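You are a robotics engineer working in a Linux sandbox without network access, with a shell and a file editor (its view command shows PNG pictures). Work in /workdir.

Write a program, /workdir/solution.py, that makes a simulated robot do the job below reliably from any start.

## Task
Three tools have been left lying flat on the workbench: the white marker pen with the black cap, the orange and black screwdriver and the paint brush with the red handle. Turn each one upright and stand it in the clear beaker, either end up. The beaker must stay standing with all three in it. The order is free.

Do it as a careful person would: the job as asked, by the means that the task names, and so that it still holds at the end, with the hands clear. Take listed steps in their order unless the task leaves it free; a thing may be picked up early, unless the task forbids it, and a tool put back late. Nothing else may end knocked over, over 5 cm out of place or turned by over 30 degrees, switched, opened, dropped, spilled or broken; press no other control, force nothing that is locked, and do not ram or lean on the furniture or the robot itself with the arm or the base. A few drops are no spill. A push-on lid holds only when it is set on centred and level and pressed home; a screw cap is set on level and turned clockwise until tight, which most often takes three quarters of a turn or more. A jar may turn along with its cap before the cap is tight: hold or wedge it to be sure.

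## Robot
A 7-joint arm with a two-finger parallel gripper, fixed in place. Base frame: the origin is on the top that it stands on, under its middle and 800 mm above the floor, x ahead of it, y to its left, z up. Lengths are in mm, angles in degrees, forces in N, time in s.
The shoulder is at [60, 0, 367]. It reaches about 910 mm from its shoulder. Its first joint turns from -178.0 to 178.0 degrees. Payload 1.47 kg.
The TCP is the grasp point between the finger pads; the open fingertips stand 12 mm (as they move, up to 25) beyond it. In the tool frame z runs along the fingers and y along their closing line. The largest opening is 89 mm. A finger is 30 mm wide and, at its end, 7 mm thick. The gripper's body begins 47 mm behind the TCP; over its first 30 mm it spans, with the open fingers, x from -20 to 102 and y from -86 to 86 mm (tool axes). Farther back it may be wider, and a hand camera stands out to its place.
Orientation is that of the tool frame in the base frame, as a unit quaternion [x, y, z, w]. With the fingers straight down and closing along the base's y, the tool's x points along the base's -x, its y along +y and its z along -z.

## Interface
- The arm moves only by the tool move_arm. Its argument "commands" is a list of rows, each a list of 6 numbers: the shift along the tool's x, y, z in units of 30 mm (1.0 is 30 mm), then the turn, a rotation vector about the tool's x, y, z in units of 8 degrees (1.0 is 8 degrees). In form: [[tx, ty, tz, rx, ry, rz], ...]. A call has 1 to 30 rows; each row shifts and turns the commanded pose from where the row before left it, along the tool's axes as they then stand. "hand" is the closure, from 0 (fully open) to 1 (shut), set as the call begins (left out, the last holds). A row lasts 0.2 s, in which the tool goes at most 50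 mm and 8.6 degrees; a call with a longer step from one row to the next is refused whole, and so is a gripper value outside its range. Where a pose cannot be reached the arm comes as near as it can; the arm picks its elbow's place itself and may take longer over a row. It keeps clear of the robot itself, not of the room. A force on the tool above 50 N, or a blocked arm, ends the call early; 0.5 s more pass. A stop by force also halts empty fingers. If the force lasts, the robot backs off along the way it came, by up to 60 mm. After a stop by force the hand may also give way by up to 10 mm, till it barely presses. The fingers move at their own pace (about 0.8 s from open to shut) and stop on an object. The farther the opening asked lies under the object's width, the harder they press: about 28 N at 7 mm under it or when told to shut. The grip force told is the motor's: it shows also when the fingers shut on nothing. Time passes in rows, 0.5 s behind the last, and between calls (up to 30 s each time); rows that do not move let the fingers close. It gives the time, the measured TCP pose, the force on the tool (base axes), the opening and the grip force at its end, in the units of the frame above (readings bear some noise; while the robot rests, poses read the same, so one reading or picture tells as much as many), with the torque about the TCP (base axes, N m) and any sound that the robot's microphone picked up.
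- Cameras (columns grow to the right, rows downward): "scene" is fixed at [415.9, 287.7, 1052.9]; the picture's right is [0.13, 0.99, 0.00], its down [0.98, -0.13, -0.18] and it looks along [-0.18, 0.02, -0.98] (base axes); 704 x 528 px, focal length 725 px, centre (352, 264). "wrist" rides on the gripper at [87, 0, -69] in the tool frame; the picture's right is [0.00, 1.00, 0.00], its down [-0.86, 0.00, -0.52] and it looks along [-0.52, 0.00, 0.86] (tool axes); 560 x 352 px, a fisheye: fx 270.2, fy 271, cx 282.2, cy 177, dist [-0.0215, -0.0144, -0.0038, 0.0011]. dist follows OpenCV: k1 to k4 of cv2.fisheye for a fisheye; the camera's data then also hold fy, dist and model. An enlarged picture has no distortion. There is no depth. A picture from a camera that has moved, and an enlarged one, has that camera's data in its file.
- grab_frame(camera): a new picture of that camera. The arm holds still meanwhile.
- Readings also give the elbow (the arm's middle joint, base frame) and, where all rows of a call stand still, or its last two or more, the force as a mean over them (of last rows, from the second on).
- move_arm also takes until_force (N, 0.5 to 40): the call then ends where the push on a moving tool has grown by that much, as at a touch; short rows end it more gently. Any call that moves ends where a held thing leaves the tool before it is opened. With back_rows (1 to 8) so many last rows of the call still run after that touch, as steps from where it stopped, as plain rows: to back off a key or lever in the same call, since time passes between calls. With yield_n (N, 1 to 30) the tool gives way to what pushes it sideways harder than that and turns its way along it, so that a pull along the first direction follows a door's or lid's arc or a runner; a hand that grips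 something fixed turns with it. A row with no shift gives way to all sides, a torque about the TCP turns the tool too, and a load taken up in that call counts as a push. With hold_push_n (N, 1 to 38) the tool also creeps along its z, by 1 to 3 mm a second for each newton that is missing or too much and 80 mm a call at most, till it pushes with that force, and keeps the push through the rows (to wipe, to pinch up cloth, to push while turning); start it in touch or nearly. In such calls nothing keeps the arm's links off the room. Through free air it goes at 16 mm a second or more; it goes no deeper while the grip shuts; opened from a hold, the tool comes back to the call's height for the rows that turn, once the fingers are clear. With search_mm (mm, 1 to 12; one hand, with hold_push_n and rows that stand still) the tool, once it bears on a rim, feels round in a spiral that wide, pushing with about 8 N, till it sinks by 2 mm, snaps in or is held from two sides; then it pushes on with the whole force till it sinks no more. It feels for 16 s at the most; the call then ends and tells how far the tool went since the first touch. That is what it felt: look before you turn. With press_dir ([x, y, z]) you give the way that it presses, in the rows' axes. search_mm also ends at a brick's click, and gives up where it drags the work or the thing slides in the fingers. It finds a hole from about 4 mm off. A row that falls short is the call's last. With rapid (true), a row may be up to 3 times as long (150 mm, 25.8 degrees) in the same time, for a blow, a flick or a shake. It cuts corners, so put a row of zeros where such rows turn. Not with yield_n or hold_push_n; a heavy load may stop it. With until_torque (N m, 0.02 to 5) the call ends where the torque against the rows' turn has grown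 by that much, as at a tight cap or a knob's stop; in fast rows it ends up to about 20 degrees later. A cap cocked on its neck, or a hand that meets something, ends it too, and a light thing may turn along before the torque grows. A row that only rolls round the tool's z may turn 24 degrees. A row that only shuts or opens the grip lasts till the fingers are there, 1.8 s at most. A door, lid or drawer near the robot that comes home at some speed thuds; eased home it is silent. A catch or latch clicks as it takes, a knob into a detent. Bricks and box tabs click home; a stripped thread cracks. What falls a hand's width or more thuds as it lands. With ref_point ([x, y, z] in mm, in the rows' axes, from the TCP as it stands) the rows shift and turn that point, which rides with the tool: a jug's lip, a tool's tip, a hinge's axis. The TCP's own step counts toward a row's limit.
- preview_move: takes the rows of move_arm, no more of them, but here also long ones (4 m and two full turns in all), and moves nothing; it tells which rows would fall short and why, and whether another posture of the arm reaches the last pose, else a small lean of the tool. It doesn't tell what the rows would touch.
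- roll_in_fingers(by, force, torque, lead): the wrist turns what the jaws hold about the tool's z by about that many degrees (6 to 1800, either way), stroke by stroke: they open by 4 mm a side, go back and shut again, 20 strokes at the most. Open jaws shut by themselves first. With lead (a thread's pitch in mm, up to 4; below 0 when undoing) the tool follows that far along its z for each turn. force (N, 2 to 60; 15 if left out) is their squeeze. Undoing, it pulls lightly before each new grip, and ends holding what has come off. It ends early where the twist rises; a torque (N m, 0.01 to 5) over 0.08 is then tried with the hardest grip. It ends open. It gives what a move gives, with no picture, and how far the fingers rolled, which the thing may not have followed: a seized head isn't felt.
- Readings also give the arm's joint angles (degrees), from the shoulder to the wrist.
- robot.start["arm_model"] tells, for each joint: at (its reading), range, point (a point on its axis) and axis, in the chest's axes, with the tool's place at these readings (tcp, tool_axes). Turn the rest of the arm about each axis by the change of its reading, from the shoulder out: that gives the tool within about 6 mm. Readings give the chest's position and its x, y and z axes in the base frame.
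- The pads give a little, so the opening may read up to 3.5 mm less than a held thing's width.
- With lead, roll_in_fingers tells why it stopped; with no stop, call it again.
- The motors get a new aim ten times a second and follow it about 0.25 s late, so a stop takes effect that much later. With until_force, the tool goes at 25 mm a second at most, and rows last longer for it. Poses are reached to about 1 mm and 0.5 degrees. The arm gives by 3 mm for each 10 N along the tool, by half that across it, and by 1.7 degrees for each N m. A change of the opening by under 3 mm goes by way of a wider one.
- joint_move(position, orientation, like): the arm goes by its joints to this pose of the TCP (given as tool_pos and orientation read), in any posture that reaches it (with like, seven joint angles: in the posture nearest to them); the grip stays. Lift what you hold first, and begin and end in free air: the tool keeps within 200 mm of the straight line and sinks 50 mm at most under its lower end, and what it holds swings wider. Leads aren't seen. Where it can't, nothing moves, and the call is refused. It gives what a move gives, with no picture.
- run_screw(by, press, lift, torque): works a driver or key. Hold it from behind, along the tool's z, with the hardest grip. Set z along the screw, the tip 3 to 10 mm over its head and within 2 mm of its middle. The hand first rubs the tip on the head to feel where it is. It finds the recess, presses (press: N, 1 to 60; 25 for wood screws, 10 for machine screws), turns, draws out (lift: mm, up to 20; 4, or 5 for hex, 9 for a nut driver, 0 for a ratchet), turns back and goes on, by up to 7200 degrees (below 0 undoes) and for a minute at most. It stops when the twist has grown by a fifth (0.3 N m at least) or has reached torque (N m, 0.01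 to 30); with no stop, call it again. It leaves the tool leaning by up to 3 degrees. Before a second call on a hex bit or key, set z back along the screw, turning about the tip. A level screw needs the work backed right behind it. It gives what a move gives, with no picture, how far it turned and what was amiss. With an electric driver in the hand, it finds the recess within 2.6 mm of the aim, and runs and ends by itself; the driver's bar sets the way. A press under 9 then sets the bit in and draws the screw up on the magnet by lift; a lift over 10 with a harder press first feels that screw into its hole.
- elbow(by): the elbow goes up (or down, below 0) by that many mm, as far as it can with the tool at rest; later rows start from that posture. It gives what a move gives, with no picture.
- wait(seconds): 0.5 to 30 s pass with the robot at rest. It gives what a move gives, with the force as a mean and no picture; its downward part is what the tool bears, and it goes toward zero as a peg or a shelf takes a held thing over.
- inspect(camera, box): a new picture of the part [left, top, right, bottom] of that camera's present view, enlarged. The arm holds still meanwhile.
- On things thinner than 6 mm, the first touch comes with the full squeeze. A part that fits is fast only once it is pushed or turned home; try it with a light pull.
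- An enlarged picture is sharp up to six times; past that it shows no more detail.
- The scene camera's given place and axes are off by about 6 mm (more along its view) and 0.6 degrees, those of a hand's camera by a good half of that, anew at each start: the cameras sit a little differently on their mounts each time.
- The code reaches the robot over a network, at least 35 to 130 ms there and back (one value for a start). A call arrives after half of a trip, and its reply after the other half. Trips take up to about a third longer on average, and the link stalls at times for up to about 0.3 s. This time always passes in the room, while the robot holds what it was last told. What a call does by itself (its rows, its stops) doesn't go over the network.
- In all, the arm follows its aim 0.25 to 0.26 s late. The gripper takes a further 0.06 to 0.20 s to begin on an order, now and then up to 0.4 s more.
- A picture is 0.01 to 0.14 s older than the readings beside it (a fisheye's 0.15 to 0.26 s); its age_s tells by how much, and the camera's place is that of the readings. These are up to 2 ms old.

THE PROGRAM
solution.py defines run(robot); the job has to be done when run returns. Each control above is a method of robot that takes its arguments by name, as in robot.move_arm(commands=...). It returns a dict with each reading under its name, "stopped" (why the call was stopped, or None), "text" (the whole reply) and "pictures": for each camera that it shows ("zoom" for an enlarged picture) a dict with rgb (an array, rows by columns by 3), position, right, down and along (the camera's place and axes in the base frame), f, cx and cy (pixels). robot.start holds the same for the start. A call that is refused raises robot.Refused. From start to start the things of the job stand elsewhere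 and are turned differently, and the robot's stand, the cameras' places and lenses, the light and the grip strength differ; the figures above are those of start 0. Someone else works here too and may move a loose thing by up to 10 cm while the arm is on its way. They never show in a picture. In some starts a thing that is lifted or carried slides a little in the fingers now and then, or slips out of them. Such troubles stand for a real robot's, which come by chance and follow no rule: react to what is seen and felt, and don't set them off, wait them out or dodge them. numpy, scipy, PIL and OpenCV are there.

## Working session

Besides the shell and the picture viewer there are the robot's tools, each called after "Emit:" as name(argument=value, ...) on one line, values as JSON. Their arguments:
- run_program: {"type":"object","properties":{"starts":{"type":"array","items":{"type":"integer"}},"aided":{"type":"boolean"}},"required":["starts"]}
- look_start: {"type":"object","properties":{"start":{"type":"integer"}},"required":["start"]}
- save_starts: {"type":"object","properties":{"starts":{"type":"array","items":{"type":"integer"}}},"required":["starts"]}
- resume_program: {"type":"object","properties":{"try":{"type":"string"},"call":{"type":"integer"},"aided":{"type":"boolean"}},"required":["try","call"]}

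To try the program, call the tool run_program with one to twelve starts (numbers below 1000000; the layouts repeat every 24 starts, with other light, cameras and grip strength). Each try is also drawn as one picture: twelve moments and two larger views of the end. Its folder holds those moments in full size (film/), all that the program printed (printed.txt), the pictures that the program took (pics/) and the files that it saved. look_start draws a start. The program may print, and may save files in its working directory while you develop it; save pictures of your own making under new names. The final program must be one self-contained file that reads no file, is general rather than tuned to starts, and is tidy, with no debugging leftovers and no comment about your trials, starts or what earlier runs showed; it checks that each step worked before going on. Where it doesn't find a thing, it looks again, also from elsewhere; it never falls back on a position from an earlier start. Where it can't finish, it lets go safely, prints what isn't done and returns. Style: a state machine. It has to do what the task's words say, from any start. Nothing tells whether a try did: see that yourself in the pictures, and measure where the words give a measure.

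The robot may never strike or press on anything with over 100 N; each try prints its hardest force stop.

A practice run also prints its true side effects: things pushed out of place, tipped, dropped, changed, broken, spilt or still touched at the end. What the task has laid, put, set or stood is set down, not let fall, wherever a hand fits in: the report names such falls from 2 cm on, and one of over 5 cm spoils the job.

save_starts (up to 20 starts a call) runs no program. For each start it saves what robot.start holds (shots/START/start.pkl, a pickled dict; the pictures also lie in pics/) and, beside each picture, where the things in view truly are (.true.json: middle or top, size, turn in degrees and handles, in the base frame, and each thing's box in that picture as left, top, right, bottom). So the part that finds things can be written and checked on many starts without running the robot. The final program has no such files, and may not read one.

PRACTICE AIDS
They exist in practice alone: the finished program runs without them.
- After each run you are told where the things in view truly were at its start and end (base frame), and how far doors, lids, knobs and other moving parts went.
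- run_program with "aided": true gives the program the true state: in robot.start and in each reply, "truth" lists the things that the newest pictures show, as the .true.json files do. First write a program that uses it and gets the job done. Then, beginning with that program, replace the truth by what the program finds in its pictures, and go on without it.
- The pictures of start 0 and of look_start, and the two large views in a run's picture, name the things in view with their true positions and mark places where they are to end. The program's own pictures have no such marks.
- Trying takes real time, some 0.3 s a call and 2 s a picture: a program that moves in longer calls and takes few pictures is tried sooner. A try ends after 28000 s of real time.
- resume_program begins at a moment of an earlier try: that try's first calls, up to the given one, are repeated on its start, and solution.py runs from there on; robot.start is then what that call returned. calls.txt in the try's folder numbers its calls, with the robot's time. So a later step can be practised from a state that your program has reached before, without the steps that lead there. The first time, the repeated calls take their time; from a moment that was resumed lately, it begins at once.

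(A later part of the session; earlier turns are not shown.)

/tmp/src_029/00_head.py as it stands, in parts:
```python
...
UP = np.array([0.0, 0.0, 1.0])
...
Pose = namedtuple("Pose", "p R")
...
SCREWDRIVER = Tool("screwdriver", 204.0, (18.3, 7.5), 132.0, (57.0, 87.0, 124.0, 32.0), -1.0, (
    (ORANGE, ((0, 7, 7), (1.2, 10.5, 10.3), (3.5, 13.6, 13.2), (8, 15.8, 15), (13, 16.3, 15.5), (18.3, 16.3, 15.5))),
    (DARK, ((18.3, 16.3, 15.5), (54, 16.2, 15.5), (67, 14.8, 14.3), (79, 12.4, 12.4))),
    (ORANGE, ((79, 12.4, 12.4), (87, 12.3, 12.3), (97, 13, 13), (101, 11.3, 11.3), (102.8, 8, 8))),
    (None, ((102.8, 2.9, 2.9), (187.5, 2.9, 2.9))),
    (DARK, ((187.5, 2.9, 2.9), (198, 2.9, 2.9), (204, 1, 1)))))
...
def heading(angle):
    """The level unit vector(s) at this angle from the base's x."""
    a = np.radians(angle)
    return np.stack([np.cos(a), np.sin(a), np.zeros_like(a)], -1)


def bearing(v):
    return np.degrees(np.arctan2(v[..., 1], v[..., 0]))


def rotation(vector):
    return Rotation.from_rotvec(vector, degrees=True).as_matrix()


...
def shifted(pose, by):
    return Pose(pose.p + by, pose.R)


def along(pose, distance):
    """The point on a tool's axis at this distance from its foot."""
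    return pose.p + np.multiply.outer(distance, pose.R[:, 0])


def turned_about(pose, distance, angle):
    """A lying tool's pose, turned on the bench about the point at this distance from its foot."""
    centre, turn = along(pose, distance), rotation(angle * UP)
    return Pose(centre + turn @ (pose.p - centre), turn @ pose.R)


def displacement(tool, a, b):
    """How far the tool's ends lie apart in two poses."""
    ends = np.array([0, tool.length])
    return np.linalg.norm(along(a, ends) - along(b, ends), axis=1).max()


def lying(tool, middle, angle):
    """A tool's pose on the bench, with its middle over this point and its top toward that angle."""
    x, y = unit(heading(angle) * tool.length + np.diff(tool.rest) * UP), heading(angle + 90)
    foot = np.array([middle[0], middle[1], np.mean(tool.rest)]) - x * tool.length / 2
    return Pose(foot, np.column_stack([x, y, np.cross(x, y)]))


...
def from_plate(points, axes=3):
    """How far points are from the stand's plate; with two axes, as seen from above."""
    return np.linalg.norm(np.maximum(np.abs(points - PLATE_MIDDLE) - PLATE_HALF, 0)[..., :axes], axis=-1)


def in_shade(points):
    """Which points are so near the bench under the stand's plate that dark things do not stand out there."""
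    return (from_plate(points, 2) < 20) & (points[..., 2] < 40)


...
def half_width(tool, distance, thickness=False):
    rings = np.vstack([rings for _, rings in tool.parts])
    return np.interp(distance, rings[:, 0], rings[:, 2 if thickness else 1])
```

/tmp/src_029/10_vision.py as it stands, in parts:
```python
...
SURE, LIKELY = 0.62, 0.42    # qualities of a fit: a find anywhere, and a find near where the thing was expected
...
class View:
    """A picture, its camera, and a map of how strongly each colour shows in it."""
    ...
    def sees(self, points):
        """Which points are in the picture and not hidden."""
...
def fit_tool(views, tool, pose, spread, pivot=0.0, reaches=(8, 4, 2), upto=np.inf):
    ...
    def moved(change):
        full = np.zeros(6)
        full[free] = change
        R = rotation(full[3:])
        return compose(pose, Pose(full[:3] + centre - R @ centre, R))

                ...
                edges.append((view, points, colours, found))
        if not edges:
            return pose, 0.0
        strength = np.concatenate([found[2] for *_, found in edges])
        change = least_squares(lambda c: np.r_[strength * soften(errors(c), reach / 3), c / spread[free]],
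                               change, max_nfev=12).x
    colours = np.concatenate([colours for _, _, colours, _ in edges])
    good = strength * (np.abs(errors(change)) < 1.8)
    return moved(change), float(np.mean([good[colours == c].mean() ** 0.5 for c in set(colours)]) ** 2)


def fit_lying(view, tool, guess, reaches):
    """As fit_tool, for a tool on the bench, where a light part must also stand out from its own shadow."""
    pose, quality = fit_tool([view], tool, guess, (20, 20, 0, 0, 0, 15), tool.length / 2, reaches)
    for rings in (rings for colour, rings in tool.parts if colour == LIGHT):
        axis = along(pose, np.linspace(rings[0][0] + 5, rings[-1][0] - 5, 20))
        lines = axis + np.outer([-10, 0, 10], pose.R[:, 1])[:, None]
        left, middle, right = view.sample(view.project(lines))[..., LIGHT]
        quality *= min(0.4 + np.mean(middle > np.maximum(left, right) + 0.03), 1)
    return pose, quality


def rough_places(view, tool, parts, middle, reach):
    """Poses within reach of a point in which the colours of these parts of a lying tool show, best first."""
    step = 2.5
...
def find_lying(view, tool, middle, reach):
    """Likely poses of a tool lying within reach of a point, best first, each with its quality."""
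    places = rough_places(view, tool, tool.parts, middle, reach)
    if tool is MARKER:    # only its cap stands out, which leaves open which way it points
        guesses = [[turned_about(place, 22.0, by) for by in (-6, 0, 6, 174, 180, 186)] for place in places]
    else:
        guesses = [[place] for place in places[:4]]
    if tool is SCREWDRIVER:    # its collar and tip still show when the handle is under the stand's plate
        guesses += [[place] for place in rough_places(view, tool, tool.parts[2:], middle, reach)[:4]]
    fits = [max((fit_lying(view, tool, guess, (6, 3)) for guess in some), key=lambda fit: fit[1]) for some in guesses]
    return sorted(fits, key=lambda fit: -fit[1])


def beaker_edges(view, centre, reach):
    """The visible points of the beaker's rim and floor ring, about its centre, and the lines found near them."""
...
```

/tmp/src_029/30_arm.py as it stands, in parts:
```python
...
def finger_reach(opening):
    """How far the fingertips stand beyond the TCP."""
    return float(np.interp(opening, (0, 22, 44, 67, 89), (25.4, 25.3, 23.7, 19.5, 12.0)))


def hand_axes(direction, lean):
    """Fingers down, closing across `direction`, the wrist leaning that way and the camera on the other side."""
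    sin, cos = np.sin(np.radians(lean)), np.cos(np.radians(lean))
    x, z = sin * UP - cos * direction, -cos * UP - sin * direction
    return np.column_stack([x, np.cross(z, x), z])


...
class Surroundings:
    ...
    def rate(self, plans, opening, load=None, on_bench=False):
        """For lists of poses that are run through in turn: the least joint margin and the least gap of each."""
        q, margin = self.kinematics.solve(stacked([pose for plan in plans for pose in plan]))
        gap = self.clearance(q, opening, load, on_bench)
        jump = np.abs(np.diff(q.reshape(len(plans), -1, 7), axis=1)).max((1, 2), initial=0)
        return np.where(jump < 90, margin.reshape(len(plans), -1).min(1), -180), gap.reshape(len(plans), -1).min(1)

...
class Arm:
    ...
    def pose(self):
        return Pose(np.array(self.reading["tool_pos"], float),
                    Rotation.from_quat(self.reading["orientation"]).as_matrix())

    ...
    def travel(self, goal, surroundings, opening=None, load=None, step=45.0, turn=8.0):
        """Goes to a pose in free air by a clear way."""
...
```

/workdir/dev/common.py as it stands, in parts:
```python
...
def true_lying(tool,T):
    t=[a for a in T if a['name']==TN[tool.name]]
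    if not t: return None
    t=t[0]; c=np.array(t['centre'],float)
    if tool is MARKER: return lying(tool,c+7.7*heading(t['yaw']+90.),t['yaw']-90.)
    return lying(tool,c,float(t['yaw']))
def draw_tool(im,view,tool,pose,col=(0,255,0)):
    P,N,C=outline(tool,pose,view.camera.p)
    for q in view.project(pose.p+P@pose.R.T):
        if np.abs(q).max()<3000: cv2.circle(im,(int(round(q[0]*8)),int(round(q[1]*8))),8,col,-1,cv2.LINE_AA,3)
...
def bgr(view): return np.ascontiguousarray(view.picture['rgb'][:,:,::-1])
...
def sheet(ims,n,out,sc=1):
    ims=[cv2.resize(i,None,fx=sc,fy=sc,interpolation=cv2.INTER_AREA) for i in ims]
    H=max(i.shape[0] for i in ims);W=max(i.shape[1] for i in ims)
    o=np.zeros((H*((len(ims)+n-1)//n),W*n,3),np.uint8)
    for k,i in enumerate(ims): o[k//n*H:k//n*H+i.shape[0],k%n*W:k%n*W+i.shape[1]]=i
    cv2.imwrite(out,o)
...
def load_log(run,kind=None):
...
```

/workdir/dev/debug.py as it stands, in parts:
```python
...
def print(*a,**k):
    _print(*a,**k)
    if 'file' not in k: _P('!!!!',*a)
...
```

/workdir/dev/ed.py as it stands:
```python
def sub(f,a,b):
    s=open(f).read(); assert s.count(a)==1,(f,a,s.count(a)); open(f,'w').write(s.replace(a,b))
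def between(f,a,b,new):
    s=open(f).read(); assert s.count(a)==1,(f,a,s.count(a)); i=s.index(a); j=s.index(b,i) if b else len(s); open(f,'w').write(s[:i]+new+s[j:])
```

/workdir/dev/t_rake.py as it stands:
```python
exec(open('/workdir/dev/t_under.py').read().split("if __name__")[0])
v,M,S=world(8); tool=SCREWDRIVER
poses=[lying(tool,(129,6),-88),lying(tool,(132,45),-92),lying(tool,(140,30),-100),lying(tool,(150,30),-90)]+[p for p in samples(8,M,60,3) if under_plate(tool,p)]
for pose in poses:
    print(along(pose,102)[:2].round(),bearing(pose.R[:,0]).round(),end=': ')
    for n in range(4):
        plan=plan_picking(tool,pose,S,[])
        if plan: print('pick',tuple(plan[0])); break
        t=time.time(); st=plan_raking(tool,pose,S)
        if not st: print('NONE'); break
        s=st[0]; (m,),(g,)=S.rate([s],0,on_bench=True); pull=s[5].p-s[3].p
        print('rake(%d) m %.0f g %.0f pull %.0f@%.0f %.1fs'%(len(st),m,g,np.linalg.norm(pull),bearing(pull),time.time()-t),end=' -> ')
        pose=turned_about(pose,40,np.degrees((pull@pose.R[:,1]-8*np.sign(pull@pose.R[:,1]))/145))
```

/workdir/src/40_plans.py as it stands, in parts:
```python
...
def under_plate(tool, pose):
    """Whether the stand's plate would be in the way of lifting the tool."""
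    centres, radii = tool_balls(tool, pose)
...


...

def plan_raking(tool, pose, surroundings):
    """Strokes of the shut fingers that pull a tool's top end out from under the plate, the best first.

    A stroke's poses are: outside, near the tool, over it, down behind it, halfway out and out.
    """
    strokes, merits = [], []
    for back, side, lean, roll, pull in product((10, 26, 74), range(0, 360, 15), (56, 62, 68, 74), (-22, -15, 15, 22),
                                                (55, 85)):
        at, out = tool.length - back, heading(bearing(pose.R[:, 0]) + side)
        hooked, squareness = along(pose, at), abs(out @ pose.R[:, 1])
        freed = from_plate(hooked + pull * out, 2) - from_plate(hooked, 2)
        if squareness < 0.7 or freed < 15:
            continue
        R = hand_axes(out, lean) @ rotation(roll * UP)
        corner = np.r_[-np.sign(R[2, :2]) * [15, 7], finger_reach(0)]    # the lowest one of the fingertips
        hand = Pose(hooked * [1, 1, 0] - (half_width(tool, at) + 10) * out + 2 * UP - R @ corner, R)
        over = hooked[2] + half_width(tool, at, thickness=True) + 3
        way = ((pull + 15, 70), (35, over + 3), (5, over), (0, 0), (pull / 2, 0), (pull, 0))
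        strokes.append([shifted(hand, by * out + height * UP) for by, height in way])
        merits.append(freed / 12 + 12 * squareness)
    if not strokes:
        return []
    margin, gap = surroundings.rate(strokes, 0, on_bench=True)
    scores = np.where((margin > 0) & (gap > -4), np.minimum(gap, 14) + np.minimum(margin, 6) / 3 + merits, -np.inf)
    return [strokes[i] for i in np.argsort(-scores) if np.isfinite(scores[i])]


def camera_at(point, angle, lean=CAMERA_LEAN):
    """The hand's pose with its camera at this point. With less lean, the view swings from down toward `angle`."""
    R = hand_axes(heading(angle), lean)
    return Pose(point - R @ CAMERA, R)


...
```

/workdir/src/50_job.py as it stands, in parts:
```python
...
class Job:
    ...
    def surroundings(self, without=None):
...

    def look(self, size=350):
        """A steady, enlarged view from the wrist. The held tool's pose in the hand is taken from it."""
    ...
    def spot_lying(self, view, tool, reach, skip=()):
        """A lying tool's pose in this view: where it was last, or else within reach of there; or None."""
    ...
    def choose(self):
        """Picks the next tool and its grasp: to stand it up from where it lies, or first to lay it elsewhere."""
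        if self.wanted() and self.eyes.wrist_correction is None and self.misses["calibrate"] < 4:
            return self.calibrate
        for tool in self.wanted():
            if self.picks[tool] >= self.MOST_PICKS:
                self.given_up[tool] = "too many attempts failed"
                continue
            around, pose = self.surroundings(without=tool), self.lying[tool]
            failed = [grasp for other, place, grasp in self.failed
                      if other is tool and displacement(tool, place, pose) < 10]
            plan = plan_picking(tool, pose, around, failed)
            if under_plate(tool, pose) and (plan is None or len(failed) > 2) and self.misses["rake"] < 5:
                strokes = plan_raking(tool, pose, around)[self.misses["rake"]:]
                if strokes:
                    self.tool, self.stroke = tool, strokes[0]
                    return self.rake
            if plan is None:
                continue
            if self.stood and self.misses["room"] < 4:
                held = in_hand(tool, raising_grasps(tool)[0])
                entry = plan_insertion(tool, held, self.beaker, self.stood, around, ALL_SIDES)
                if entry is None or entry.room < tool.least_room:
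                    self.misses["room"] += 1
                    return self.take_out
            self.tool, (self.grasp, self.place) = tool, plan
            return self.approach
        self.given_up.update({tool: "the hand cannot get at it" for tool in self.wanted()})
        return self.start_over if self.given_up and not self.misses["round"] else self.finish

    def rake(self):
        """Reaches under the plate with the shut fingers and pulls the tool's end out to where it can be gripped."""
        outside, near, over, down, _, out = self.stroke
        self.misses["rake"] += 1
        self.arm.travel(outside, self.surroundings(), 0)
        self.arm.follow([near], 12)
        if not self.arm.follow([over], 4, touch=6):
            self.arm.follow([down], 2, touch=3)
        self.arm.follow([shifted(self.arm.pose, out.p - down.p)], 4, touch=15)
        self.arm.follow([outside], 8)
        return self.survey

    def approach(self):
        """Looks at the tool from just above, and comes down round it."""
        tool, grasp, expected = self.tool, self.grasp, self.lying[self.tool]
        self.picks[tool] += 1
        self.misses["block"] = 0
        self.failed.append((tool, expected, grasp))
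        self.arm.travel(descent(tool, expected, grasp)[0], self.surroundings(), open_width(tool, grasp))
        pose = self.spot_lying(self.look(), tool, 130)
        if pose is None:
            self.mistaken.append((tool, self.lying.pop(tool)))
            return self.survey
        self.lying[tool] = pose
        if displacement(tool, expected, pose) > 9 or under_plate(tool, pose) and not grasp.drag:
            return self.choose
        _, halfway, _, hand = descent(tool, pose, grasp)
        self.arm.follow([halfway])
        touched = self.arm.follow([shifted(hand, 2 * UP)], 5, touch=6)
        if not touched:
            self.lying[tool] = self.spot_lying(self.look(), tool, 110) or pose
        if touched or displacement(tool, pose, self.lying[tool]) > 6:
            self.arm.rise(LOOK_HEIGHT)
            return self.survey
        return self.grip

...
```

```bash
cd /workdir; python - <<'EOF'
exec(open('dev/ed.py').read())
between('src/40_plans.py','def plan_raking(','def camera_at(','''def rake_stroke(tool, pose, at, out, lean, roll, behind, pull):
    """The shut hand's poses: outside, near the lying tool, over it, down behind it, halfway out and out."""
    R, hooked = hand_axes(out, lean) @ rotation(roll * UP), along(pose, at)
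    corner = np.r_[-np.sign(R[2, :2]) * [15, 7], finger_reach(0)]    # the lowest one of the fingertips
    hand = Pose(hooked * [1, 1, 0] - (half_width(tool, at) + behind) * out + 2 * UP - R @ corner, R)
    over = hooked[2] + half_width(tool, at, thickness=True) + 3
    way = ((pull + 15, 70), (40, over + 3), (5, over), (0, 0), (pull / 2, 0), (pull, 0))
    return [shifted(hand, by * out + height * UP) for by, height in way]


def plan_raking(tool, pose, surroundings):
    """Strokes that pull a tool's top end out from under the plate, the best first."""
    strokes, merits = [], []
    for at, out, pull in product(tool.length - np.array([12, 28, 74]), heading(np.arange(0, 360, 15.0)), (55, 85)):
        squareness = abs(out @ pose.R[:, 1])
        freed = from_plate(along(pose, at) + pull * out, 2) - from_plate(along(pose, at), 2)
        if squareness > 0.7 and freed > 15:
            for lean, roll, behind in product((56, 62, 68, 74), (-22, -15, 15, 22), (10, 18)):
                strokes.append(rake_stroke(tool, pose, at, out, lean, roll, behind, pull))
                merits.append(freed / 12 + 12 * squareness + behind / 2 - lean / 6)
    if not strokes:
        return []
    margin, gap = surroundings.rate(strokes, 0, on_bench=True)
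    scores = np.where((margin > 0) & (gap > -4), np.minimum(gap, 12) + np.minimum(margin, 6) / 3 + merits, -np.inf)
    return [strokes[i] for i in np.argsort(-scores) if np.isfinite(scores[i])]


''')
sub('src/50_job.py','''and self.misses["rake"] < 5:
                strokes = plan_raking(tool, pose, around)[self.misses["rake"]:]
                if strokes:
                    self.tool, self.stroke = tool, strokes[0]
''','''and self.misses["rake"] < 12:
                strokes = plan_raking(tool, pose, around)
                if strokes:
                    self.tool, self.stroke = tool, strokes[self.misses["rake"] // 2 % len(strokes)]
''')
sub('src/50_job.py','''        outside, near, over, down, _, out = self.stroke
        self.misses["rake"] += 1
        self.arm.travel(outside, self.surroundings(), 0)
''','''        tool, expected = self.tool, self.lying[self.tool]
        outside, near, over, down, _, out = self.stroke
        self.misses["rake"] += 1
        self.arm.travel(outside, self.surroundings(), 0)
        self.lying[tool] = self.spot_lying(self.look(), tool, 130) or expected
        if displacement(tool, expected, self.lying[tool]) > 4:
            return self.choose
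''')
EOF
python dev/t_rake.py; sh dev/mk.sh
```

```text
[129.   6.] -88.0: rake(117) m 4 g 5 pull 55@-15 1.1s -> rake(545) m 8 g 16 pull 85@30 0.9s -> pick (124.0, 38, -14, False, 0, True)
[132.  45.] -92.0: rake(2) m 3 g -2 pull 85@30 1.0s -> pick (124.0, 38, -21, False, 0, True)
[140.  30.] -100.0: rake(8) m 11 g -3 pull 85@-15 1.0s -> pick (124.0, 38, -21, False, 0, True)
[150.  30.] -90.0: rake(358) m 11 g 11 pull 85@-15 1.2s -> pick (124.0, 38, -14, False, 0, True)
[148.  17.] -79.0: rake(472) m 10 g 14 pull 85@-15 0.9s -> pick (124.0, 38, -14, False, 0, True)
[136.  70.] -86.0: rake(74) m 12 g 0 pull 85@15 1.0s -> pick (124.0, 50, -21, False, 0, True)
[150.  61.] -85.0: rake(529) m 2 g 11 pull 85@30 1.0s -> pick (124.0, 38, -14, False, 0, True)
[131.  45.] -94.0: NONE
[160. 106.] -83.0: rake(706) m 11 g 20 pull 85@0 1.0s -> pick (124.0, 38, -14, False, 0, True)
[154.  76.] -95.0: rake(261) m 12 g 12 pull 85@15 0.9s -> pick (124.0, 38, -14, False, 0, True)
[160.  19.] -86.0: rake(545) m 10 g 16 pull 85@-15 1.0s -> pick (124.0, 38, -14, False, 0, True)
[161.  88.] -77.0: rake(698) m 10 g 16 pull 85@15 1.0s -> pick (124.0, 38, -14, False, 0, True)
[140.   2.] -90.0: rake(222) m 11 g 8 pull 55@-15 1.2s -> pick (159.0, 50, -14, False, 0, True)
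[176.  24.] -79.0: pick (124.0, 38, -21, False, 0, True)
[173.  60.] -82.0: pick (124.0, 50, -21, False, 0, True)
[160.  66.] -92.0: rake(499) m 11 g 12 pull 85@15 1.1s -> pick (124.0, 38, -14, False, 0, True)
[132.  25.] -93.0: rake(42) m 11 g 2 pull 85@-15 1.0s -> pick (159.0, 38, -14, False, 0, True)
[129.  39.] -84.0: rake(65) m 3 g 6 pull 85@30 1.0s -> pick (159.0, 38, -14, False, 0, True)
[148.  17.] -94.0: rake(239) m 11 g 10 pull 55@-15 1.0s -> pick (124.0, 38, -21, False, 0, True)
[159.   9.] -78.0: rake(502) m 8 g 12 pull 85@30 1.0s -> pick (124.0, 38, -14, False, 0, True)
[149.  -3.] -86.0: rake(348) m 4 g 11 pull 55@-15 1.0s -> pick (124.0, 38, -21, False, 0, True)
[132.  22.] -84.0: rake(173) m 11 g 11 pull 85@-15 1.0s -> pick (124.0, 50, -21, False, 0, True)
[148. -15.] -88.0: rake(283) m 3 g 12 pull 55@0 1.0s -> pick (124.0, 38, -21, False, 0, True)
[150.  83.] -85.0: rake(623) m 11 g 9 pull 85@0 0.9s -> pick (124.0, 38, -14, False, 0, True)
```

Emit:
resume_program(try="030_start1304", call=26, aided=true)

```text
start 1304: the program ran to its end; ended at 447 s after 222 calls; force stops 0; side effects: none; picture: runs/032_start1304/film.png
truly, at the start (base frame, mm): marker pen middle [540.0, -59.0, 8.0], turned -180.0 degrees; lab beaker middle [405.0, -40.0, 48.0], turned 36.0 degrees; cross screwdriver middle [230.0, 40.0, 15.0], turned -86.0 degrees; grease brush middle [633.0, -35.0, 8.0], turned 83.0 degrees; marker cap middle [541.0, -112.0, 8.0], turned -180.0 degrees; housing lid middle [450.0, -200.0, 56.0], turned -177.0 degrees
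truly, at the end (base frame, mm): marker pen middle [423.0, -53.0, 79.0], turned -125.0 degrees; lab beaker middle [405.0, -40.0, 48.0], turned 36.0 degrees; cross screwdriver middle [401.0, -49.0, 105.0], turned 69.0 degrees; grease brush middle [405.0, -22.0, 114.0], turned -92.0 degrees; marker cap middle [425.0, -42.0, 27.0], turned -125.0 degrees
truly, parts that move: clip jaw turns from 0 (shut) to 20 (open) degrees: -0 at the start, -0 to -0 on the way, -0 at the end; clip jaw turns from 0 (shut) to 20 (open) degrees: -0 at the start, -0 to -0 on the way, -0 at the end; parts scale tare button slides from 0 (shut) to 2 (open) mm: -0 at the start, -0 to -0 on the way, -0 at the end; clip jaw turns from 0 (shut) to 20 (open) degrees: -0 at the start, -0 to -0 on the way, -0 at the end; clip jaw turns from 0 (shut) to 20 (open) degrees: -0 at the start, -0 to -0 on the way, -0 at the end
The paint brush has slipped out of the fingers.
{'survey': 9, 'choose': 11, 'calibrate': 1, 'rake': 3, 'approach': 6, 'grip': 6, 'drag': 1, 'let_go': 2, 'lay_down': 1, 'carry': 3, 'aim': 3, 'insert': 3, 'release': 3, 'draw_back': 3, 'check': 4, 'after_drop': 1, 'after_block': 1, 'finish': 1, 'report': 1} 222 calls
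```

```bash
cd /workdir; cut -c1-200 runs/032_start1304/trace.txt | sed -n '23,50p'; grep -E "short|!!!!" runs/032*/trace.txt
```

```text
      lying screwdriver (array([121.9, 109.9]), -85) q 0.69/1 last 0.69 err [ 2.9  1.4 -2.4] tilt -3.0 (true 22)
  119 #22 == choose screwdriver 
  119 #22 == rake screwdriver 
      lying screwdriver (array([119.6, 110.1]), -84) q 0.86/1 last 0.86 err [ 2.3  1.8 -2.3] tilt -3.0 (true 22)
  134 #30 == survey screwdriver 
      beaker [405.6 -38.2] q 0.68/6 last 0.68 err [-1.   0.6]
      lying screwdriver (array([84.2, 96.8]), -60) q 0.65/6 last 0.65 err [ 2.9  0.8 -2. ] tilt -3.0 (true 22)
      lying marker pen (array([ 539.5, -133.2]), 91) q 0.71/1 last 0.71 err [-1.6  1.3  0.3] tilt 0.0 (true 0)
      lying paint brush (array([ 618.2, -145.7]), 84) q 0.99/1 last 0.99 err [-2.   2.6  0.5] tilt 0.0 (true 0)
  139 #32 == choose screwdriver 
  139 #32 == approach screwdriver ((184.0, 38, -7, False, 0, True), 'DRAG')
      lying screwdriver (array([83.6, 95.1]), -60) q 0.68/1 last 0.68 err [ 1.9 -1.2 -2.1] tilt -3.0 (true 22)
      lying screwdriver (array([82.1, 96.4]), -60) q 0.71/1 last 0.71 err [ 1.   0.5 -2. ] tilt -3.0 (true 22)
  157 #40 == grip screwdriver 
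  160 #44 == drag screwdriver 
  166 #45 == let_go screwdriver 
  170 #48 == survey screwdriver 
      beaker [405.5 -38.1] q 0.67/6 last 0.67 err [-1.1  0.7]
      lying screwdriver (array([230.6,  54.6]), -59) q 0.88/1 last 0.88 err [ 2.2  0.7 -2. ] tilt -3.0 (true 22)
      lying marker pen (array([ 539. , -133.2]), 91) q 0.62/1 last 0.62 err [-1.8  1.3  0.3] tilt 0.0 (true 0)
      lying paint brush (array([ 618.3, -145.7]), 84) q 0.99/1 last 0.99 err [-2.1  2.6  0.5] tilt 0.0 (true 0)
  175 #50 == choose screwdriver 
  175 #50 == approach screwdriver ((57.0, 25, -14, False, 0, False), 'RELAY')
      lying screwdriver (array([229.7,  55. ]), -59) q 0.88/1 last 0.88 err [ 1.4  1.2 -2. ] tilt -3.0 (true 22)
      lying screwdriver (array([229.8,  56.1]), -59) q 0.92/1 last 0.92 err [ 1.4  2.1 -2. ] tilt -3.0 (true 22)
  188 #57 == grip screwdriver 
  194 #63 == lay_down screwdriver 
      route: top 137 inland 83 turn 106.0
!!!! The paint brush has slipped out of the fingers.
```

```bash
cd /workdir; ls runs/032_start1304/pics | head -40 | tr '\n' ' '; cat > /tmp/a.py <<'EOF'
exec(open('/workdir/dev/common.py').read())
L=[e for e in pickle.load(open('runs/032_start1304/log.pkl','rb')) if e['kind']=='lying' and e['tool']=='screwdriver']
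fs=[j[:-5]+'.png' for j in sorted(glob.glob('runs/032_start1304/pics/*.json')) if 'true' not in j]
ims=[]
for e in L[1:5]:
    d=e['views'][0]; p=dict(d['picture'])
    f=[f for f in fs if np.allclose(json.load(open(f[:-4]+'.json'))['position'],p['position'],atol=.06) and abs(json.load(open(f[:-4]+'.json'))['f']-p['f'])<1]
    print(p['n'],f[:3],[ (t['centre'],t['yaw']) for t in p['truth'] if 'screw' in t['name']])
    if len(f)>3: continue
    p['rgb']=cv2.imread(f[0])[:,:,::-1]; v=View(p); v.camera=Pose(*d['camera']); im=bgr(v).copy(); draw_tool(im,v,SCREWDRIVER,Pose(*e['result'])); ims.append(im)
sheet(ims,2,'dev/t.png',0.9)
EOF
python /tmp/a.py
```

```text
034_scene.json 034_scene.png 036_scene.json 036_scene.png 040_zoom.json 040_zoom.png 044_zoom.json 044_zoom.png 047_zoom.json 047_zoom.png 051_scene.json 051_scene.png 053_scene.json 053_scene.png 057_zoom.json 057_zoom.png 061_zoom.json 061_zoom.png 064_zoom.json 064_zoom.png 073_scene.json 073_scene.png 078_zoom.json 078_zoom.png 083_zoom.json 083_zoom.png 094_scene.json 094_scene.png 097_zoom.json 097_zoom.png 102_zoom.json 102_zoom.png 119_scene.json 119_scene.png 122_zoom.json 122_zoom.png 126_zoom.json 126_zoom.png 135_zoom.json 135_zoom.png 16 ['runs/032_start1304/pics/034_scene.png', 'runs/032_start1304/pics/036_scene.png', 'runs/032_start1304/pics/051_scene.png'] [([128.0, 5.0, 15.0], -89.0)]
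19 ['runs/032_start1304/pics/057_zoom.png'] [([128.0, 5.0, 15.0], -89.0)]
22 ['runs/032_start1304/pics/061_zoom.png'] [([128.0, 5.0, 15.0], -89.0)]
25 ['runs/032_start1304/pics/064_zoom.png'] [([128.0, 5.0, 15.0], -89.0)]
```

View /workdir/dev/t.png

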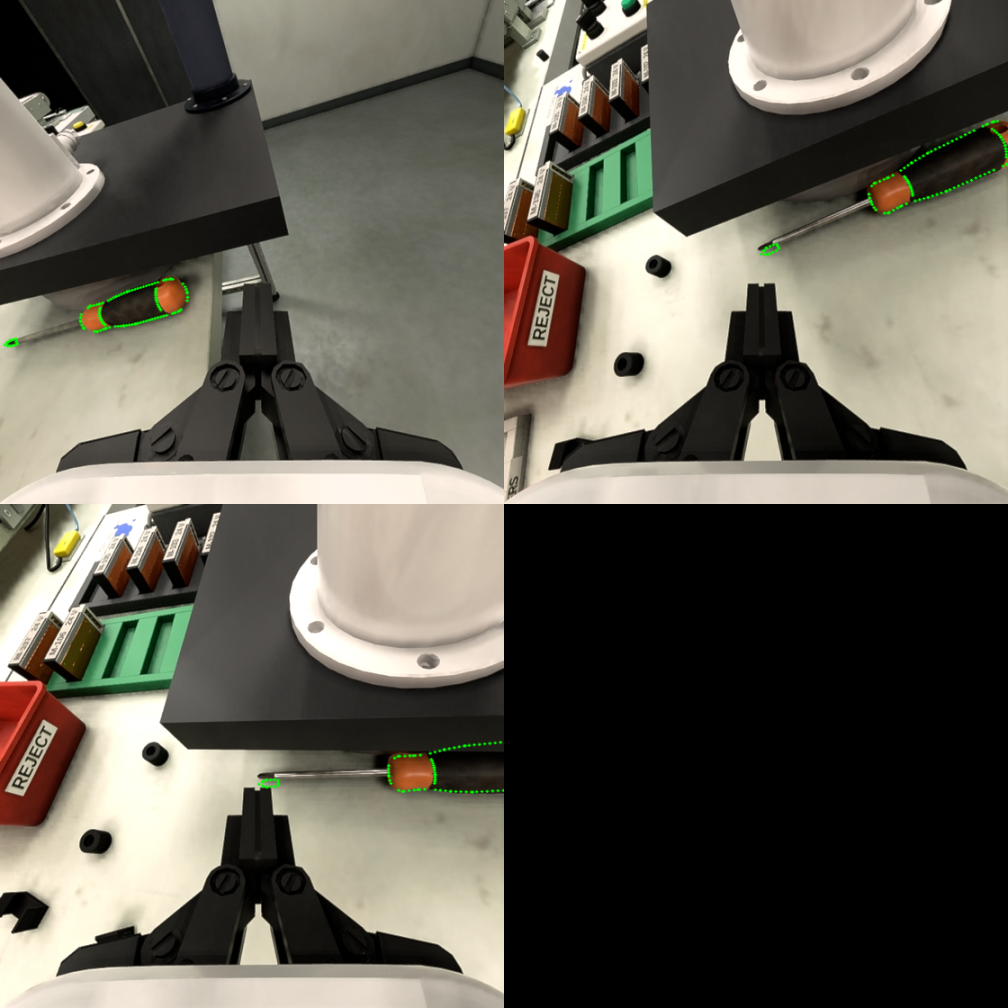

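```bash
cd /workdir; python - <<'EOF'
exec(open('dev/ed.py').read())
sub('src/40_plans.py','''    R, hooked = hand_axes(out, lean) @ rotation(roll * UP), along(pose, at)
''','''    R = hand_axes(out, lean) @ rotation(roll * UP)
''')
sub('src/40_plans.py','''Pose(hooked * [1, 1, 0] - (half''','''Pose(along(pose, at) * [1, 1, 0] - (half''')
sub('src/40_plans.py','over = hooked[2] + half_width','over = np.mean(tool.rest) + half_width')
sub('src/50_job.py','self.misses["rake"] < 12','self.misses["rake"] < 8')
sub('src/50_job.py','self.misses["rake"] // 2 % len(strokes)','self.misses["rake"] % len(strokes)')
sub('src/50_job.py','''        self.lying[tool] = self.spot_lying(self.look(), tool, 130) or expected
        if displacement(tool, expected, self.lying[tool]) > 4:
            return self.choose
''','''        pose = self.spot_lying(self.look(), tool, 130)
        if pose is not None and displacement(tool, expected, pose) > 20:
            self.lying[tool] = pose
            return self.choose
''')
EOF
python dev/t_rake.py | cut -c1-150; sh dev/mk.sh
```

```text
[129.   6.] -88.0: rake(108) m 11 g 6 pull 85@-15 1.1s -> pick (159.0, 38, -14, False, 0, True)
[132.  45.] -92.0: rake(2) m 3 g -2 pull 85@30 1.0s -> pick (124.0, 38, -21, False, 0, True)
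[140.  30.] -100.0: rake(8) m 11 g -3 pull 85@-15 1.0s -> pick (124.0, 38, -21, False, 0, True)
[150.  30.] -90.0: rake(354) m 11 g 11 pull 85@-15 1.3s -> pick (124.0, 38, -14, False, 0, True)
[148.  17.] -79.0: rake(470) m 10 g 14 pull 85@-15 1.0s -> pick (124.0, 38, -14, False, 0, True)
[136.  70.] -86.0: rake(74) m 12 g 0 pull 85@15 1.0s -> pick (124.0, 50, -21, False, 0, True)
[150.  61.] -85.0: rake(525) m 2 g 11 pull 85@30 1.0s -> pick (124.0, 38, -14, False, 0, True)
[131.  45.] -94.0: NONE
[160. 106.] -83.0: rake(706) m 8 g 19 pull 85@0 1.0s -> pick (124.0, 38, -14, False, 0, True)
[154.  76.] -95.0: rake(261) m 12 g 12 pull 85@15 1.0s -> pick (124.0, 38, -14, False, 0, True)
[160.  19.] -86.0: rake(545) m 12 g 13 pull 85@-15 1.0s -> pick (124.0, 38, -14, False, 0, True)
[161.  88.] -77.0: rake(698) m 12 g 16 pull 85@15 1.0s -> pick (124.0, 38, -14, False, 0, True)
[140.   2.] -90.0: rake(219) m 4 g 6 pull 85@-15 1.3s -> pick (124.0, 50, -21, False, 0, True)
[176.  24.] -79.0: pick (124.0, 38, -21, False, 0, True)
[173.  60.] -82.0: pick (124.0, 50, -21, False, 0, True)
[160.  66.] -92.0: rake(498) m 11 g 12 pull 85@15 1.0s -> pick (124.0, 38, -14, False, 0, True)
[132.  25.] -93.0: rake(36) m 11 g 2 pull 85@-15 1.0s -> pick (159.0, 38, -14, False, 0, True)
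[129.  39.] -84.0: rake(63) m 3 g 6 pull 85@30 1.0s -> pick (159.0, 38, -14, False, 0, True)
[148.  17.] -94.0: rake(234) m 4 g 7 pull 85@-15 1.0s -> pick (124.0, 38, -14, False, 0, True)
[159.   9.] -78.0: rake(502) m 8 g 12 pull 85@30 1.0s -> pick (124.0, 38, -14, False, 0, True)
[149.  -3.] -86.0: rake(348) m 4 g 11 pull 55@-15 1.0s -> pick (124.0, 38, -21, False, 0, True)
[132.  22.] -84.0: rake(173) m 11 g 10 pull 85@-15 1.0s -> pick (124.0, 50, -21, False, 0, True)
[148. -15.] -88.0: rake(279) m 3 g 10 pull 55@0 1.0s -> pick (124.0, 38, -21, False, 0, True)
[150.  83.] -85.0: rake(619) m 11 g 9 pull 85@0 1.0s -> pick (124.0, 38, -14, False, 0, True)
```

Emit:
resume_program(try="030_start1304", call=26, aided=true)

```text
start 1304: the simulator could not run this start; take another
```

```bash
cd /workdir; ls runs | tail -3; ls runs/033* 2>/dev/null; tail -5 runs/033*/trace.txt runs/033*/printed.txt runs/033*/calls.txt 2>/dev/null | cut -c1-200; python -c "import solution; print('ok')"; df -h /workdir /tmp | cat; free -m
```

```text
031_start1304
032_start1304
033_start1304
pics
printed.txt
solution.py
trace.txt
ok
Filesystem      Size  Used Avail Use% Mounted on
/dev/vda        252G  4.6G   77G   6% /
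/dev/vda        252G  4.6G   77G   6% /
               total        used        free      shared  buff/cache   available
Mem:            3987         390        3419          13         408        3596
Swap:              0           0           0
```

```bash
cd /workdir; ls -la runs/033_start1304 runs/033_start1304/pics; cat runs/033_start1304/trace.txt | cut -c1-200
```

```text
runs/033_start1304:
total 124
drwxr-xr-x   4 agent agent   4096 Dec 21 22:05 .
drwxr-xr-x 145 agent agent   4096 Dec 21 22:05 ..
drwxr-xr-x   2 agent agent   4096 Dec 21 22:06 .link
drwxr-xr-x   2 agent agent   4096 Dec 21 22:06 pics
-rw-r--r--   1 agent agent      0 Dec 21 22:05 printed.txt
-rw-r--r--   1 agent agent 104283 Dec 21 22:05 solution.py
-rw-r--r--   1 agent agent   1290 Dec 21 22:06 trace.txt

runs/033_start1304/pics:
total 2980
drwxr-xr-x 2 agent agent   4096 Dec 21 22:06 .
drwxr-xr-x 4 agent agent   4096 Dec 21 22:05 ..
-rw-r--r-- 1 agent agent    195 Jan  1  1970 034_scene.json
-rw-r--r-- 1 agent agent 474167 Jan  1  1970 034_scene.png
-rw-r--r-- 1 agent agent    196 Jan  1  1970 036_scene.json
-rw-r--r-- 1 agent agent 474043 Jan  1  1970 036_scene.png
-rw-r--r-- 1 agent agent    191 Jan  1  1970 040_zoom.json
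-rw-r--r-- 1 agent agent 368789 Jan  1  1970 040_zoom.png
-rw-r--r-- 1 agent agent    198 Jan  1  1970 044_zoom.json
-rw-r--r-- 1 agent agent 376169 Jan  1  1970 044_zoom.png
-rw-r--r-- 1 agent agent    197 Jan  1  1970 047_zoom.json
-rw-r--r-- 1 agent agent 363138 Jan  1  1970 047_zoom.png
-rw-r--r-- 1 agent agent    196 Jan  1  1970 051_scene.json
-rw-r--r-- 1 agent agent 474372 Jan  1  1970 051_scene.png
-rw-r--r-- 1 agent agent    196 Jan  1  1970 053_scene.json
-rw-r--r-- 1 agent agent 474594 Jan  1  1970 053_scene.png
   78 #0 == survey  
      beaker [401.9 -28.9] q 0.68/5 last 0.19 err [-4.7 10. ]
      lying screwdriver (array([125.3,  15. ]), 91) q 0.68/7 last 0.57 err [ -4.1 113.9  -2.2] tilt -3.0 (true 22)
      lying marker pen (array([ 535.5, -123.8]), 90) q 0.77/72 last 0.32 err [-4.1 10.7  0.3] tilt 0.0 (true 0)
      lying paint brush (array([ 614.5, -136.4]), 84) q 0.96/4 last 0.02 err [-5.8 11.9  0.5] tilt 0.0 (true 0)
   79 #2 == choose  
   79 #2 == calibrate  
      beaker [405.6 -40.8] q 0.97/6 last 0.97 err [-1.  -1.9]
      beaker [409.7 -38.2] q 0.78/6 last 0.78 err [3.1 0.6]
      beaker [405.9 -36. ] q 0.97/6 last 0.97 err [-0.7  2.8]
      calibrated [405.7 -38.3   0. ] (array([-0.2,  0.2,  1.5]), [-0.58, 0.07, 0.19]) err [-0.9  0.5]
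      beaker [401.9 -28.9] q 0.68/6 last 0.68 err [-4.7 10. ]
  105 #14 == survey  
      beaker [405.7 -38.3] q 0.68/6 last 0.68 err [-0.9  0.5]
      lying screwdriver (array([129.8,   4.8]), 91) q 0.65/1 last 0.65 err [ -0.1 103.7  -1.6] tilt -3.0 (true 22)
      lying marker pen (array([ 539.6, -133.3]), 91) q 0.69/1 last 0.69 err [-1.5  1.2  0.3] tilt 0.0 (true 0)
      lying paint brush (array([ 618.2, -145.8]), 84) q 0.99/1 last 0.99 err [-2.   2.5  0.5] tilt 0.0 (true 0)
  106 #16 == choose  
  106 #16 == rake screwdriver 
```

```bash
cd /workdir; cat > /tmp/b.py <<'EOF'
exec(open('/workdir/dev/common.py').read())
L=[e for e in pickle.load(open('runs/032_start1304/log.pkl','rb')) if e['kind']=='lying' and e['tool']=='screwdriver']
tool=SCREWDRIVER
wrong=lying(tool,np.array([129.8,4.8,0])+101.86*heading(91.),91.); right=lying(tool,(128,5),-89.)
def show(v,name):
    r=fit_lying(v,tool,wrong,(10,5,2)); t=fit_lying(v,tool,right,(10,5,2))
    print(name,'reversed q %.2f'%r[1],'right q %.2f'%t[1],bearing(t[0].R[:,0]).round(1),'find',[(round(q,2),int(bearing(p.R[:,0]))) for p,q in find_lying(v,tool,along(wrong,102),130)[:4]])
for e,f in zip(L[0:5],('032_start1304/pics/036_scene','033_start1304/pics/053_scene','032_start1304/pics/057_zoom','032_start1304/pics/061_zoom','032_start1304/pics/064_zoom')):
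    d=e['views'][0]; p=dict(d['picture']); p['rgb']=cv2.imread(f'runs/{f}.png')[:,:,::-1]; v=View(p); v.camera=Pose(*d['camera']); v.blockers=d['blockers']; show(v,f)
d=L[0]['views'][0]; p=dict(d['picture']); p['rgb']=cv2.imread('runs/033_start1304/pics/036_scene.png')[:,:,::-1]; v=View(p); show(v,'033 first')
EOF
python /tmp/b.py
```

```text
032_start1304/pics/036_scene reversed q 0.68 right q 0.83 -86.8 find [(0.6, -83), (0.6, -80), (0.59, -85), (0.36, 100)]
033_start1304/pics/053_scene reversed q 0.65 right q 0.82 -86.8 find [(0.79, -86), (0.74, -86), (0.45, 91), (0.36, 101)]
032_start1304/pics/057_zoom reversed q 0.48 right q 0.66 -87.7 find [(0.66, -87), (0.56, -1), (0.41, 91), (0.36, -91)]
032_start1304/pics/061_zoom reversed q 0.47 right q 0.69 -85.1 find [(0.71, -84), (0.56, -77), (0.47, 92), (0.46, 90)]
032_start1304/pics/064_zoom reversed q 0.89 right q 0.86 -84.4 find [(0.95, -85), (0.89, 110), (0.86, -83), (0.65, 2)]
033 first reversed q 0.68 right q 0.83 -86.8 find [(0.6, -83), (0.6, -80), (0.59, -85), (0.36, 100)]
```

```bash
cd /workdir; cp src/10_vision.py /tmp/vision_before.py; python - <<'EOF'
exec(open('dev/ed.py').read())
sub('src/10_vision.py','''    return sorted(fits, key=lambda fit: -fit[1])


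def beaker_edges''','''    if tool is SCREWDRIVER and fits:    # in the plate's shade, its two orange parts are easily taken for each other
        best = max(fits, key=lambda fit: fit[1])[0]
        fits += [fit_lying(view, tool, turned_about(best, 51.4, by), (10, 5, 2)) for by in (0, 180)]
    return sorted(fits, key=lambda fit: -fit[1])


def beaker_edges''')
EOF
python /tmp/b.py
cat > /tmp/c.py <<'EOF'
exec(open('/workdir/dev/common.py').read())
new=find_lying; ns=dict(globals()); exec(open('/tmp/vision_before.py').read(),ns); old=ns['find_lying']
tool=SCREWDRIVER; C=Counter()
for run in sorted(glob.glob('runs/030_*'))[int(sys.argv[1])::2]:
    for e in load_log(run,'lying'):
        if e['tool']!='screwdriver': continue
        v=e['views'][0]; t=true_lying(tool,v.picture.get('truth') or [])
        if t is None or not under_plate(tool,t): continue
        r=[]
        for f in (old,new):
            fits=f(v,tool,along(t,102)+[40,30,0],130)
            d=displacement(tool,fits[0][0],t) if fits else 999; q=fits[0][1] if fits else 0
            r.append(('none' if q<=SURE else 'ok' if d<20 else 'WRONG',round(q,2),int(d)))
        C[r[0][0],r[1][0]]+=1
        if r[0][0]!='ok' or r[1][0]!='ok': print(v.file[-34:],r,flush=True)
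print(C)
EOF
python /tmp/c.py 0 > /tmp/c0.txt & python /tmp/c.py 1 > /tmp/c1.txt; wait; cat /tmp/c0.txt /tmp/c1.txt
```

```text
032_start1304/pics/036_scene reversed q 0.68 right q 0.83 -86.8 find [(0.83, -86), (0.69, 91), (0.6, -83), (0.6, -80)]
033_start1304/pics/053_scene reversed q 0.65 right q 0.82 -86.8 find [(0.82, -86), (0.79, -86), (0.74, -86), (0.65, 91)]
032_start1304/pics/057_zoom reversed q 0.48 right q 0.66 -87.7 find [(0.66, -87), (0.64, -87), (0.56, -1), (0.47, 91)]
032_start1304/pics/061_zoom reversed q 0.47 right q 0.69 -85.1 find [(0.71, -84), (0.69, -85), (0.56, -77), (0.47, 93)]
032_start1304/pics/064_zoom reversed q 0.89 right q 0.86 -84.4 find [(0.95, -85), (0.89, 110), (0.86, -84), (0.86, -83)]
033 first reversed q 0.68 right q 0.83 -86.8 find [(0.83, -86), (0.69, 91), (0.6, -83), (0.6, -80)]
ns/030_start1300/pics/070_zoom.png [('none', 0.3, 92), ('none', 0.3, 92)]
ns/030_start1300/pics/150_zoom.png [('none', 0.23, 44), ('none', 0.56, 10)]
ns/030_start1300/pics/158_zoom.png [('none', 0.56, 41), ('WRONG', 0.71, 297)]
ns/030_start1300/pics/162_zoom.png [('WRONG', 0.62, 104), ('WRONG', 0.82, 261)]
ns/030_start1300/pics/217_zoom.png [('none', 0.49, 18), ('none', 0.53, 12)]
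ns/030_start1300/pics/224_zoom.png [('none', 0.53, 10), ('ok', 0.65, 10)]
s/030_start1300/pics/226_scene.png [('none', 0.62, 10), ('ok', 0.87, 8)]
ns/030_start1300/pics/230_zoom.png [('none', 0, 999), ('none', 0, 999)]
ns/030_start1300/pics/235_zoom.png [('none', 0, 999), ('none', 0, 999)]
ns/030_start1300/pics/293_zoom.png [('none', 0.46, 14), ('ok', 0.69, 12)]
ns/030_start1300/pics/297_zoom.png [('none', 0.23, 48), ('none', 0.51, 9)]
ns/030_start1300/pics/304_zoom.png [('none', 0.05, 108), ('none', 0.08, 146)]
ns/030_start1306/pics/352_zoom.png [('none', 0.46, 99), ('none', 0.48, 212)]
Counter({('ok', 'ok'): 39, ('none', 'none'): 8, ('none', 'ok'): 3, ('none', 'WRONG'): 1, ('WRONG', 'WRONG'): 1})
ns/030_start1344/pics/078_zoom.png [('none', 0.6, 6), ('none', 0.6, 6)]
ns/030_start1344/pics/148_zoom.png [('none', 0.49, 2), ('ok', 0.64, 3)]
ns/030_start1344/pics/151_zoom.png [('none', 0.49, 310), ('none', 0.5, 310)]
ns/030_start1344/pics/162_zoom.png [('none', 0.45, 3), ('none', 0.45, 3)]
ns/030_start1344/pics/222_zoom.png [('none', 0.49, 7), ('none', 0.49, 7)]
ns/030_start1344/pics/232_zoom.png [('none', 0.38, 1), ('none', 0.38, 1)]
ns/030_start1344/pics/288_zoom.png [('none', 0.52, 7), ('ok', 0.62, 2)]
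ns/030_start1344/pics/300_zoom.png [('none', 0.35, 1), ('none', 0.37, 300)]
Counter({('ok', 'ok'): 28, ('none', 'none'): 6, ('none', 'ok'): 2})
```

```bash
cd /workdir; python - <<'EOF'
exec(open('dev/ed.py').read())
sub('src/10_vision.py','''        quality *= min(0.4 + np.mean(middle > np.maximum(left, right) + 0.03), 1)
''','''        quality *= min(0.4 + np.mean(middle > np.maximum(left, right) + 0.03), 1)
    if tool is SCREWDRIVER:    # one orange part alone does not show which way it points
        marks = along(pose, np.array([9, 91, 49, 196]))
        if (view.sees(marks) & ~(in_shade(marks) & [False, False, True, True])).sum() < 2:
            quality = min(quality, SURE)
''')
EOF
python /tmp/b.py; python /tmp/c.py 0 > /tmp/c0.txt & python /tmp/c.py 1 > /tmp/c1.txt; wait; cat /tmp/c0.txt /tmp/c1.txt | grep -v "'none'.*'none'"; tail -qn1 /tmp/c0.txt /tmp/c1.txt
```

```text
032_start1304/pics/036_scene reversed q 0.68 right q 0.83 -86.8 find [(0.83, -86), (0.69, 91), (0.6, -83), (0.6, -80)]
033_start1304/pics/053_scene reversed q 0.65 right q 0.82 -86.8 find [(0.82, -86), (0.79, -86), (0.74, -86), (0.65, 91)]
032_start1304/pics/057_zoom reversed q 0.48 right q 0.66 -87.7 find [(0.66, -87), (0.64, -87), (0.56, -1), (0.47, 91)]
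032_start1304/pics/061_zoom reversed q 0.47 right q 0.69 -85.1 find [(0.71, -84), (0.69, -85), (0.56, -77), (0.47, 93)]
032_start1304/pics/064_zoom reversed q 0.62 right q 0.62 -84.4 find [(0.62, -85), (0.62, 110), (0.62, -83), (0.62, 2)]
033 first reversed q 0.68 right q 0.83 -86.8 find [(0.83, -86), (0.69, 91), (0.6, -83), (0.6, -80)]
ns/030_start1300/pics/065_zoom.png [('ok', 0.82, 10), ('none', 0.62, 10)]
ns/030_start1300/pics/162_zoom.png [('WRONG', 0.62, 104), ('none', 0.62, 104)]
ns/030_start1300/pics/224_zoom.png [('none', 0.53, 10), ('ok', 0.65, 10)]
s/030_start1300/pics/226_scene.png [('none', 0.62, 10), ('ok', 0.87, 8)]
ns/030_start1300/pics/293_zoom.png [('none', 0.46, 14), ('ok', 0.69, 12)]
s/030_start1306/pics/137_scene.png [('ok', 0.91, 1), ('none', 0.62, 1)]
ns/030_start1306/pics/145_zoom.png [('ok', 0.77, 2), ('none', 0.62, 1)]
ns/030_start1306/pics/348_zoom.png [('ok', 0.87, 3), ('none', 0.62, 226)]
ns/030_start1306/pics/368_zoom.png [('ok', 0.91, 0), ('none', 0.62, 0)]
ns/030_start1344/pics/148_zoom.png [('none', 0.49, 2), ('ok', 0.64, 3)]
ns/030_start1344/pics/288_zoom.png [('none', 0.52, 7), ('ok', 0.62, 2)]
Counter({('ok', 'ok'): 34, ('none', 'none'): 9, ('ok', 'none'): 5, ('none', 'ok'): 3, ('WRONG', 'none'): 1})
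Counter({('ok', 'ok'): 28, ('none', 'none'): 6, ('none', 'ok'): 2})
```

```bash
cd /workdir; python - <<'EOF'
exec(open('dev/ed.py').read())
between('src/10_vision.py','    if tool is SCREWDRIVER:    # one orange part','    return pose, quality\n\n\ndef rough_places','')
sub('src/10_vision.py','''    return moved(change), float(np.mean([good[colours == c].mean() ** 0.5 for c in set(colours)]) ** 2)
''','''    quality = float(np.mean([good[colours == c].mean() ** 0.5 for c in set(colours)]) ** 2)
    if np.ptp(np.concatenate([points[:, 0] for _, points, _, _ in edges])) < 35:
        quality = min(quality, SURE)    # so short a piece does not show which way the tool points
    return moved(change), quality
''')
EOF
python /tmp/b.py; python /tmp/c.py 0 > /tmp/c0.txt & python /tmp/c.py 1 > /tmp/c1.txt; wait; cat /tmp/c0.txt /tmp/c1.txt | grep -v "'none'.*'none'"; tail -qn1 /tmp/c0.txt /tmp/c1.txt
```

```text
032_start1304/pics/036_scene reversed q 0.68 right q 0.83 -86.8 find [(0.83, -86), (0.69, 91), (0.6, -83), (0.6, -80)]
033_start1304/pics/053_scene reversed q 0.65 right q 0.82 -86.8 find [(0.82, -86), (0.79, -86), (0.74, -86), (0.65, 91)]
032_start1304/pics/057_zoom reversed q 0.48 right q 0.66 -87.7 find [(0.66, -87), (0.64, -87), (0.56, -1), (0.47, 91)]
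032_start1304/pics/061_zoom reversed q 0.47 right q 0.69 -85.1 find [(0.71, -84), (0.69, -85), (0.56, -77), (0.47, 93)]
032_start1304/pics/064_zoom reversed q 0.62 right q 0.62 -84.4 find [(0.62, -85), (0.62, 110), (0.62, -83), (0.62, 2)]
033 first reversed q 0.68 right q 0.83 -86.8 find [(0.83, -86), (0.69, 91), (0.6, -83), (0.6, -80)]
ns/030_start1300/pics/162_zoom.png [('WRONG', 0.62, 104), ('none', 0.62, 104)]
ns/030_start1300/pics/224_zoom.png [('none', 0.53, 10), ('ok', 0.65, 10)]
s/030_start1300/pics/226_scene.png [('none', 0.62, 10), ('ok', 0.87, 8)]
ns/030_start1300/pics/293_zoom.png [('none', 0.46, 14), ('ok', 0.69, 12)]
ns/030_start1306/pics/348_zoom.png [('ok', 0.87, 3), ('WRONG', 0.65, 226)]
ns/030_start1344/pics/148_zoom.png [('none', 0.49, 2), ('ok', 0.64, 3)]
ns/030_start1344/pics/288_zoom.png [('none', 0.52, 7), ('ok', 0.62, 2)]
Counter({('ok', 'ok'): 38, ('none', 'none'): 9, ('none', 'ok'): 3, ('WRONG', 'none'): 1, ('ok', 'WRONG'): 1})
Counter({('ok', 'ok'): 28, ('none', 'none'): 6, ('none', 'ok'): 2})
```

```bash
cd /workdir; cat > /tmp/d.py <<'EOF'
exec(open('/workdir/dev/common.py').read())
tool=SCREWDRIVER
for e in load_log('runs/030_start1306','lying'):
    v=e['views'][0]
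    if '348_zoom' in v.file and e['tool']=='screwdriver':
        t=true_lying(tool,v.picture['truth']); fits=find_lying(v,tool,along(t,102)+[40,30,0],130)
        print([(round(q,2),int(bearing(p.R[:,0])),p.p.round()) for p,q in fits])
        im=bgr(v).copy(); draw_tool(im,v,tool,fits[0][0],(0,0,255)); draw_tool(im,v,tool,t); cv2.imwrite('dev/t.png',im)
EOF
python /tmp/d.py
```

```text
[(0.65, 126, array([208.,  92.,  18.])), (0.65, 126, array([208.,  92.,  18.])), (0.62, -51, array([ 98., 236.,  18.])), (0.5, -48, array([144., 172.,  18.])), (0.3, -52, array([144., 173.,  18.])), (0.13, -125, array([209., 241.,  18.])), (0.12, 120, array([161., 159.,  18.]))]
```

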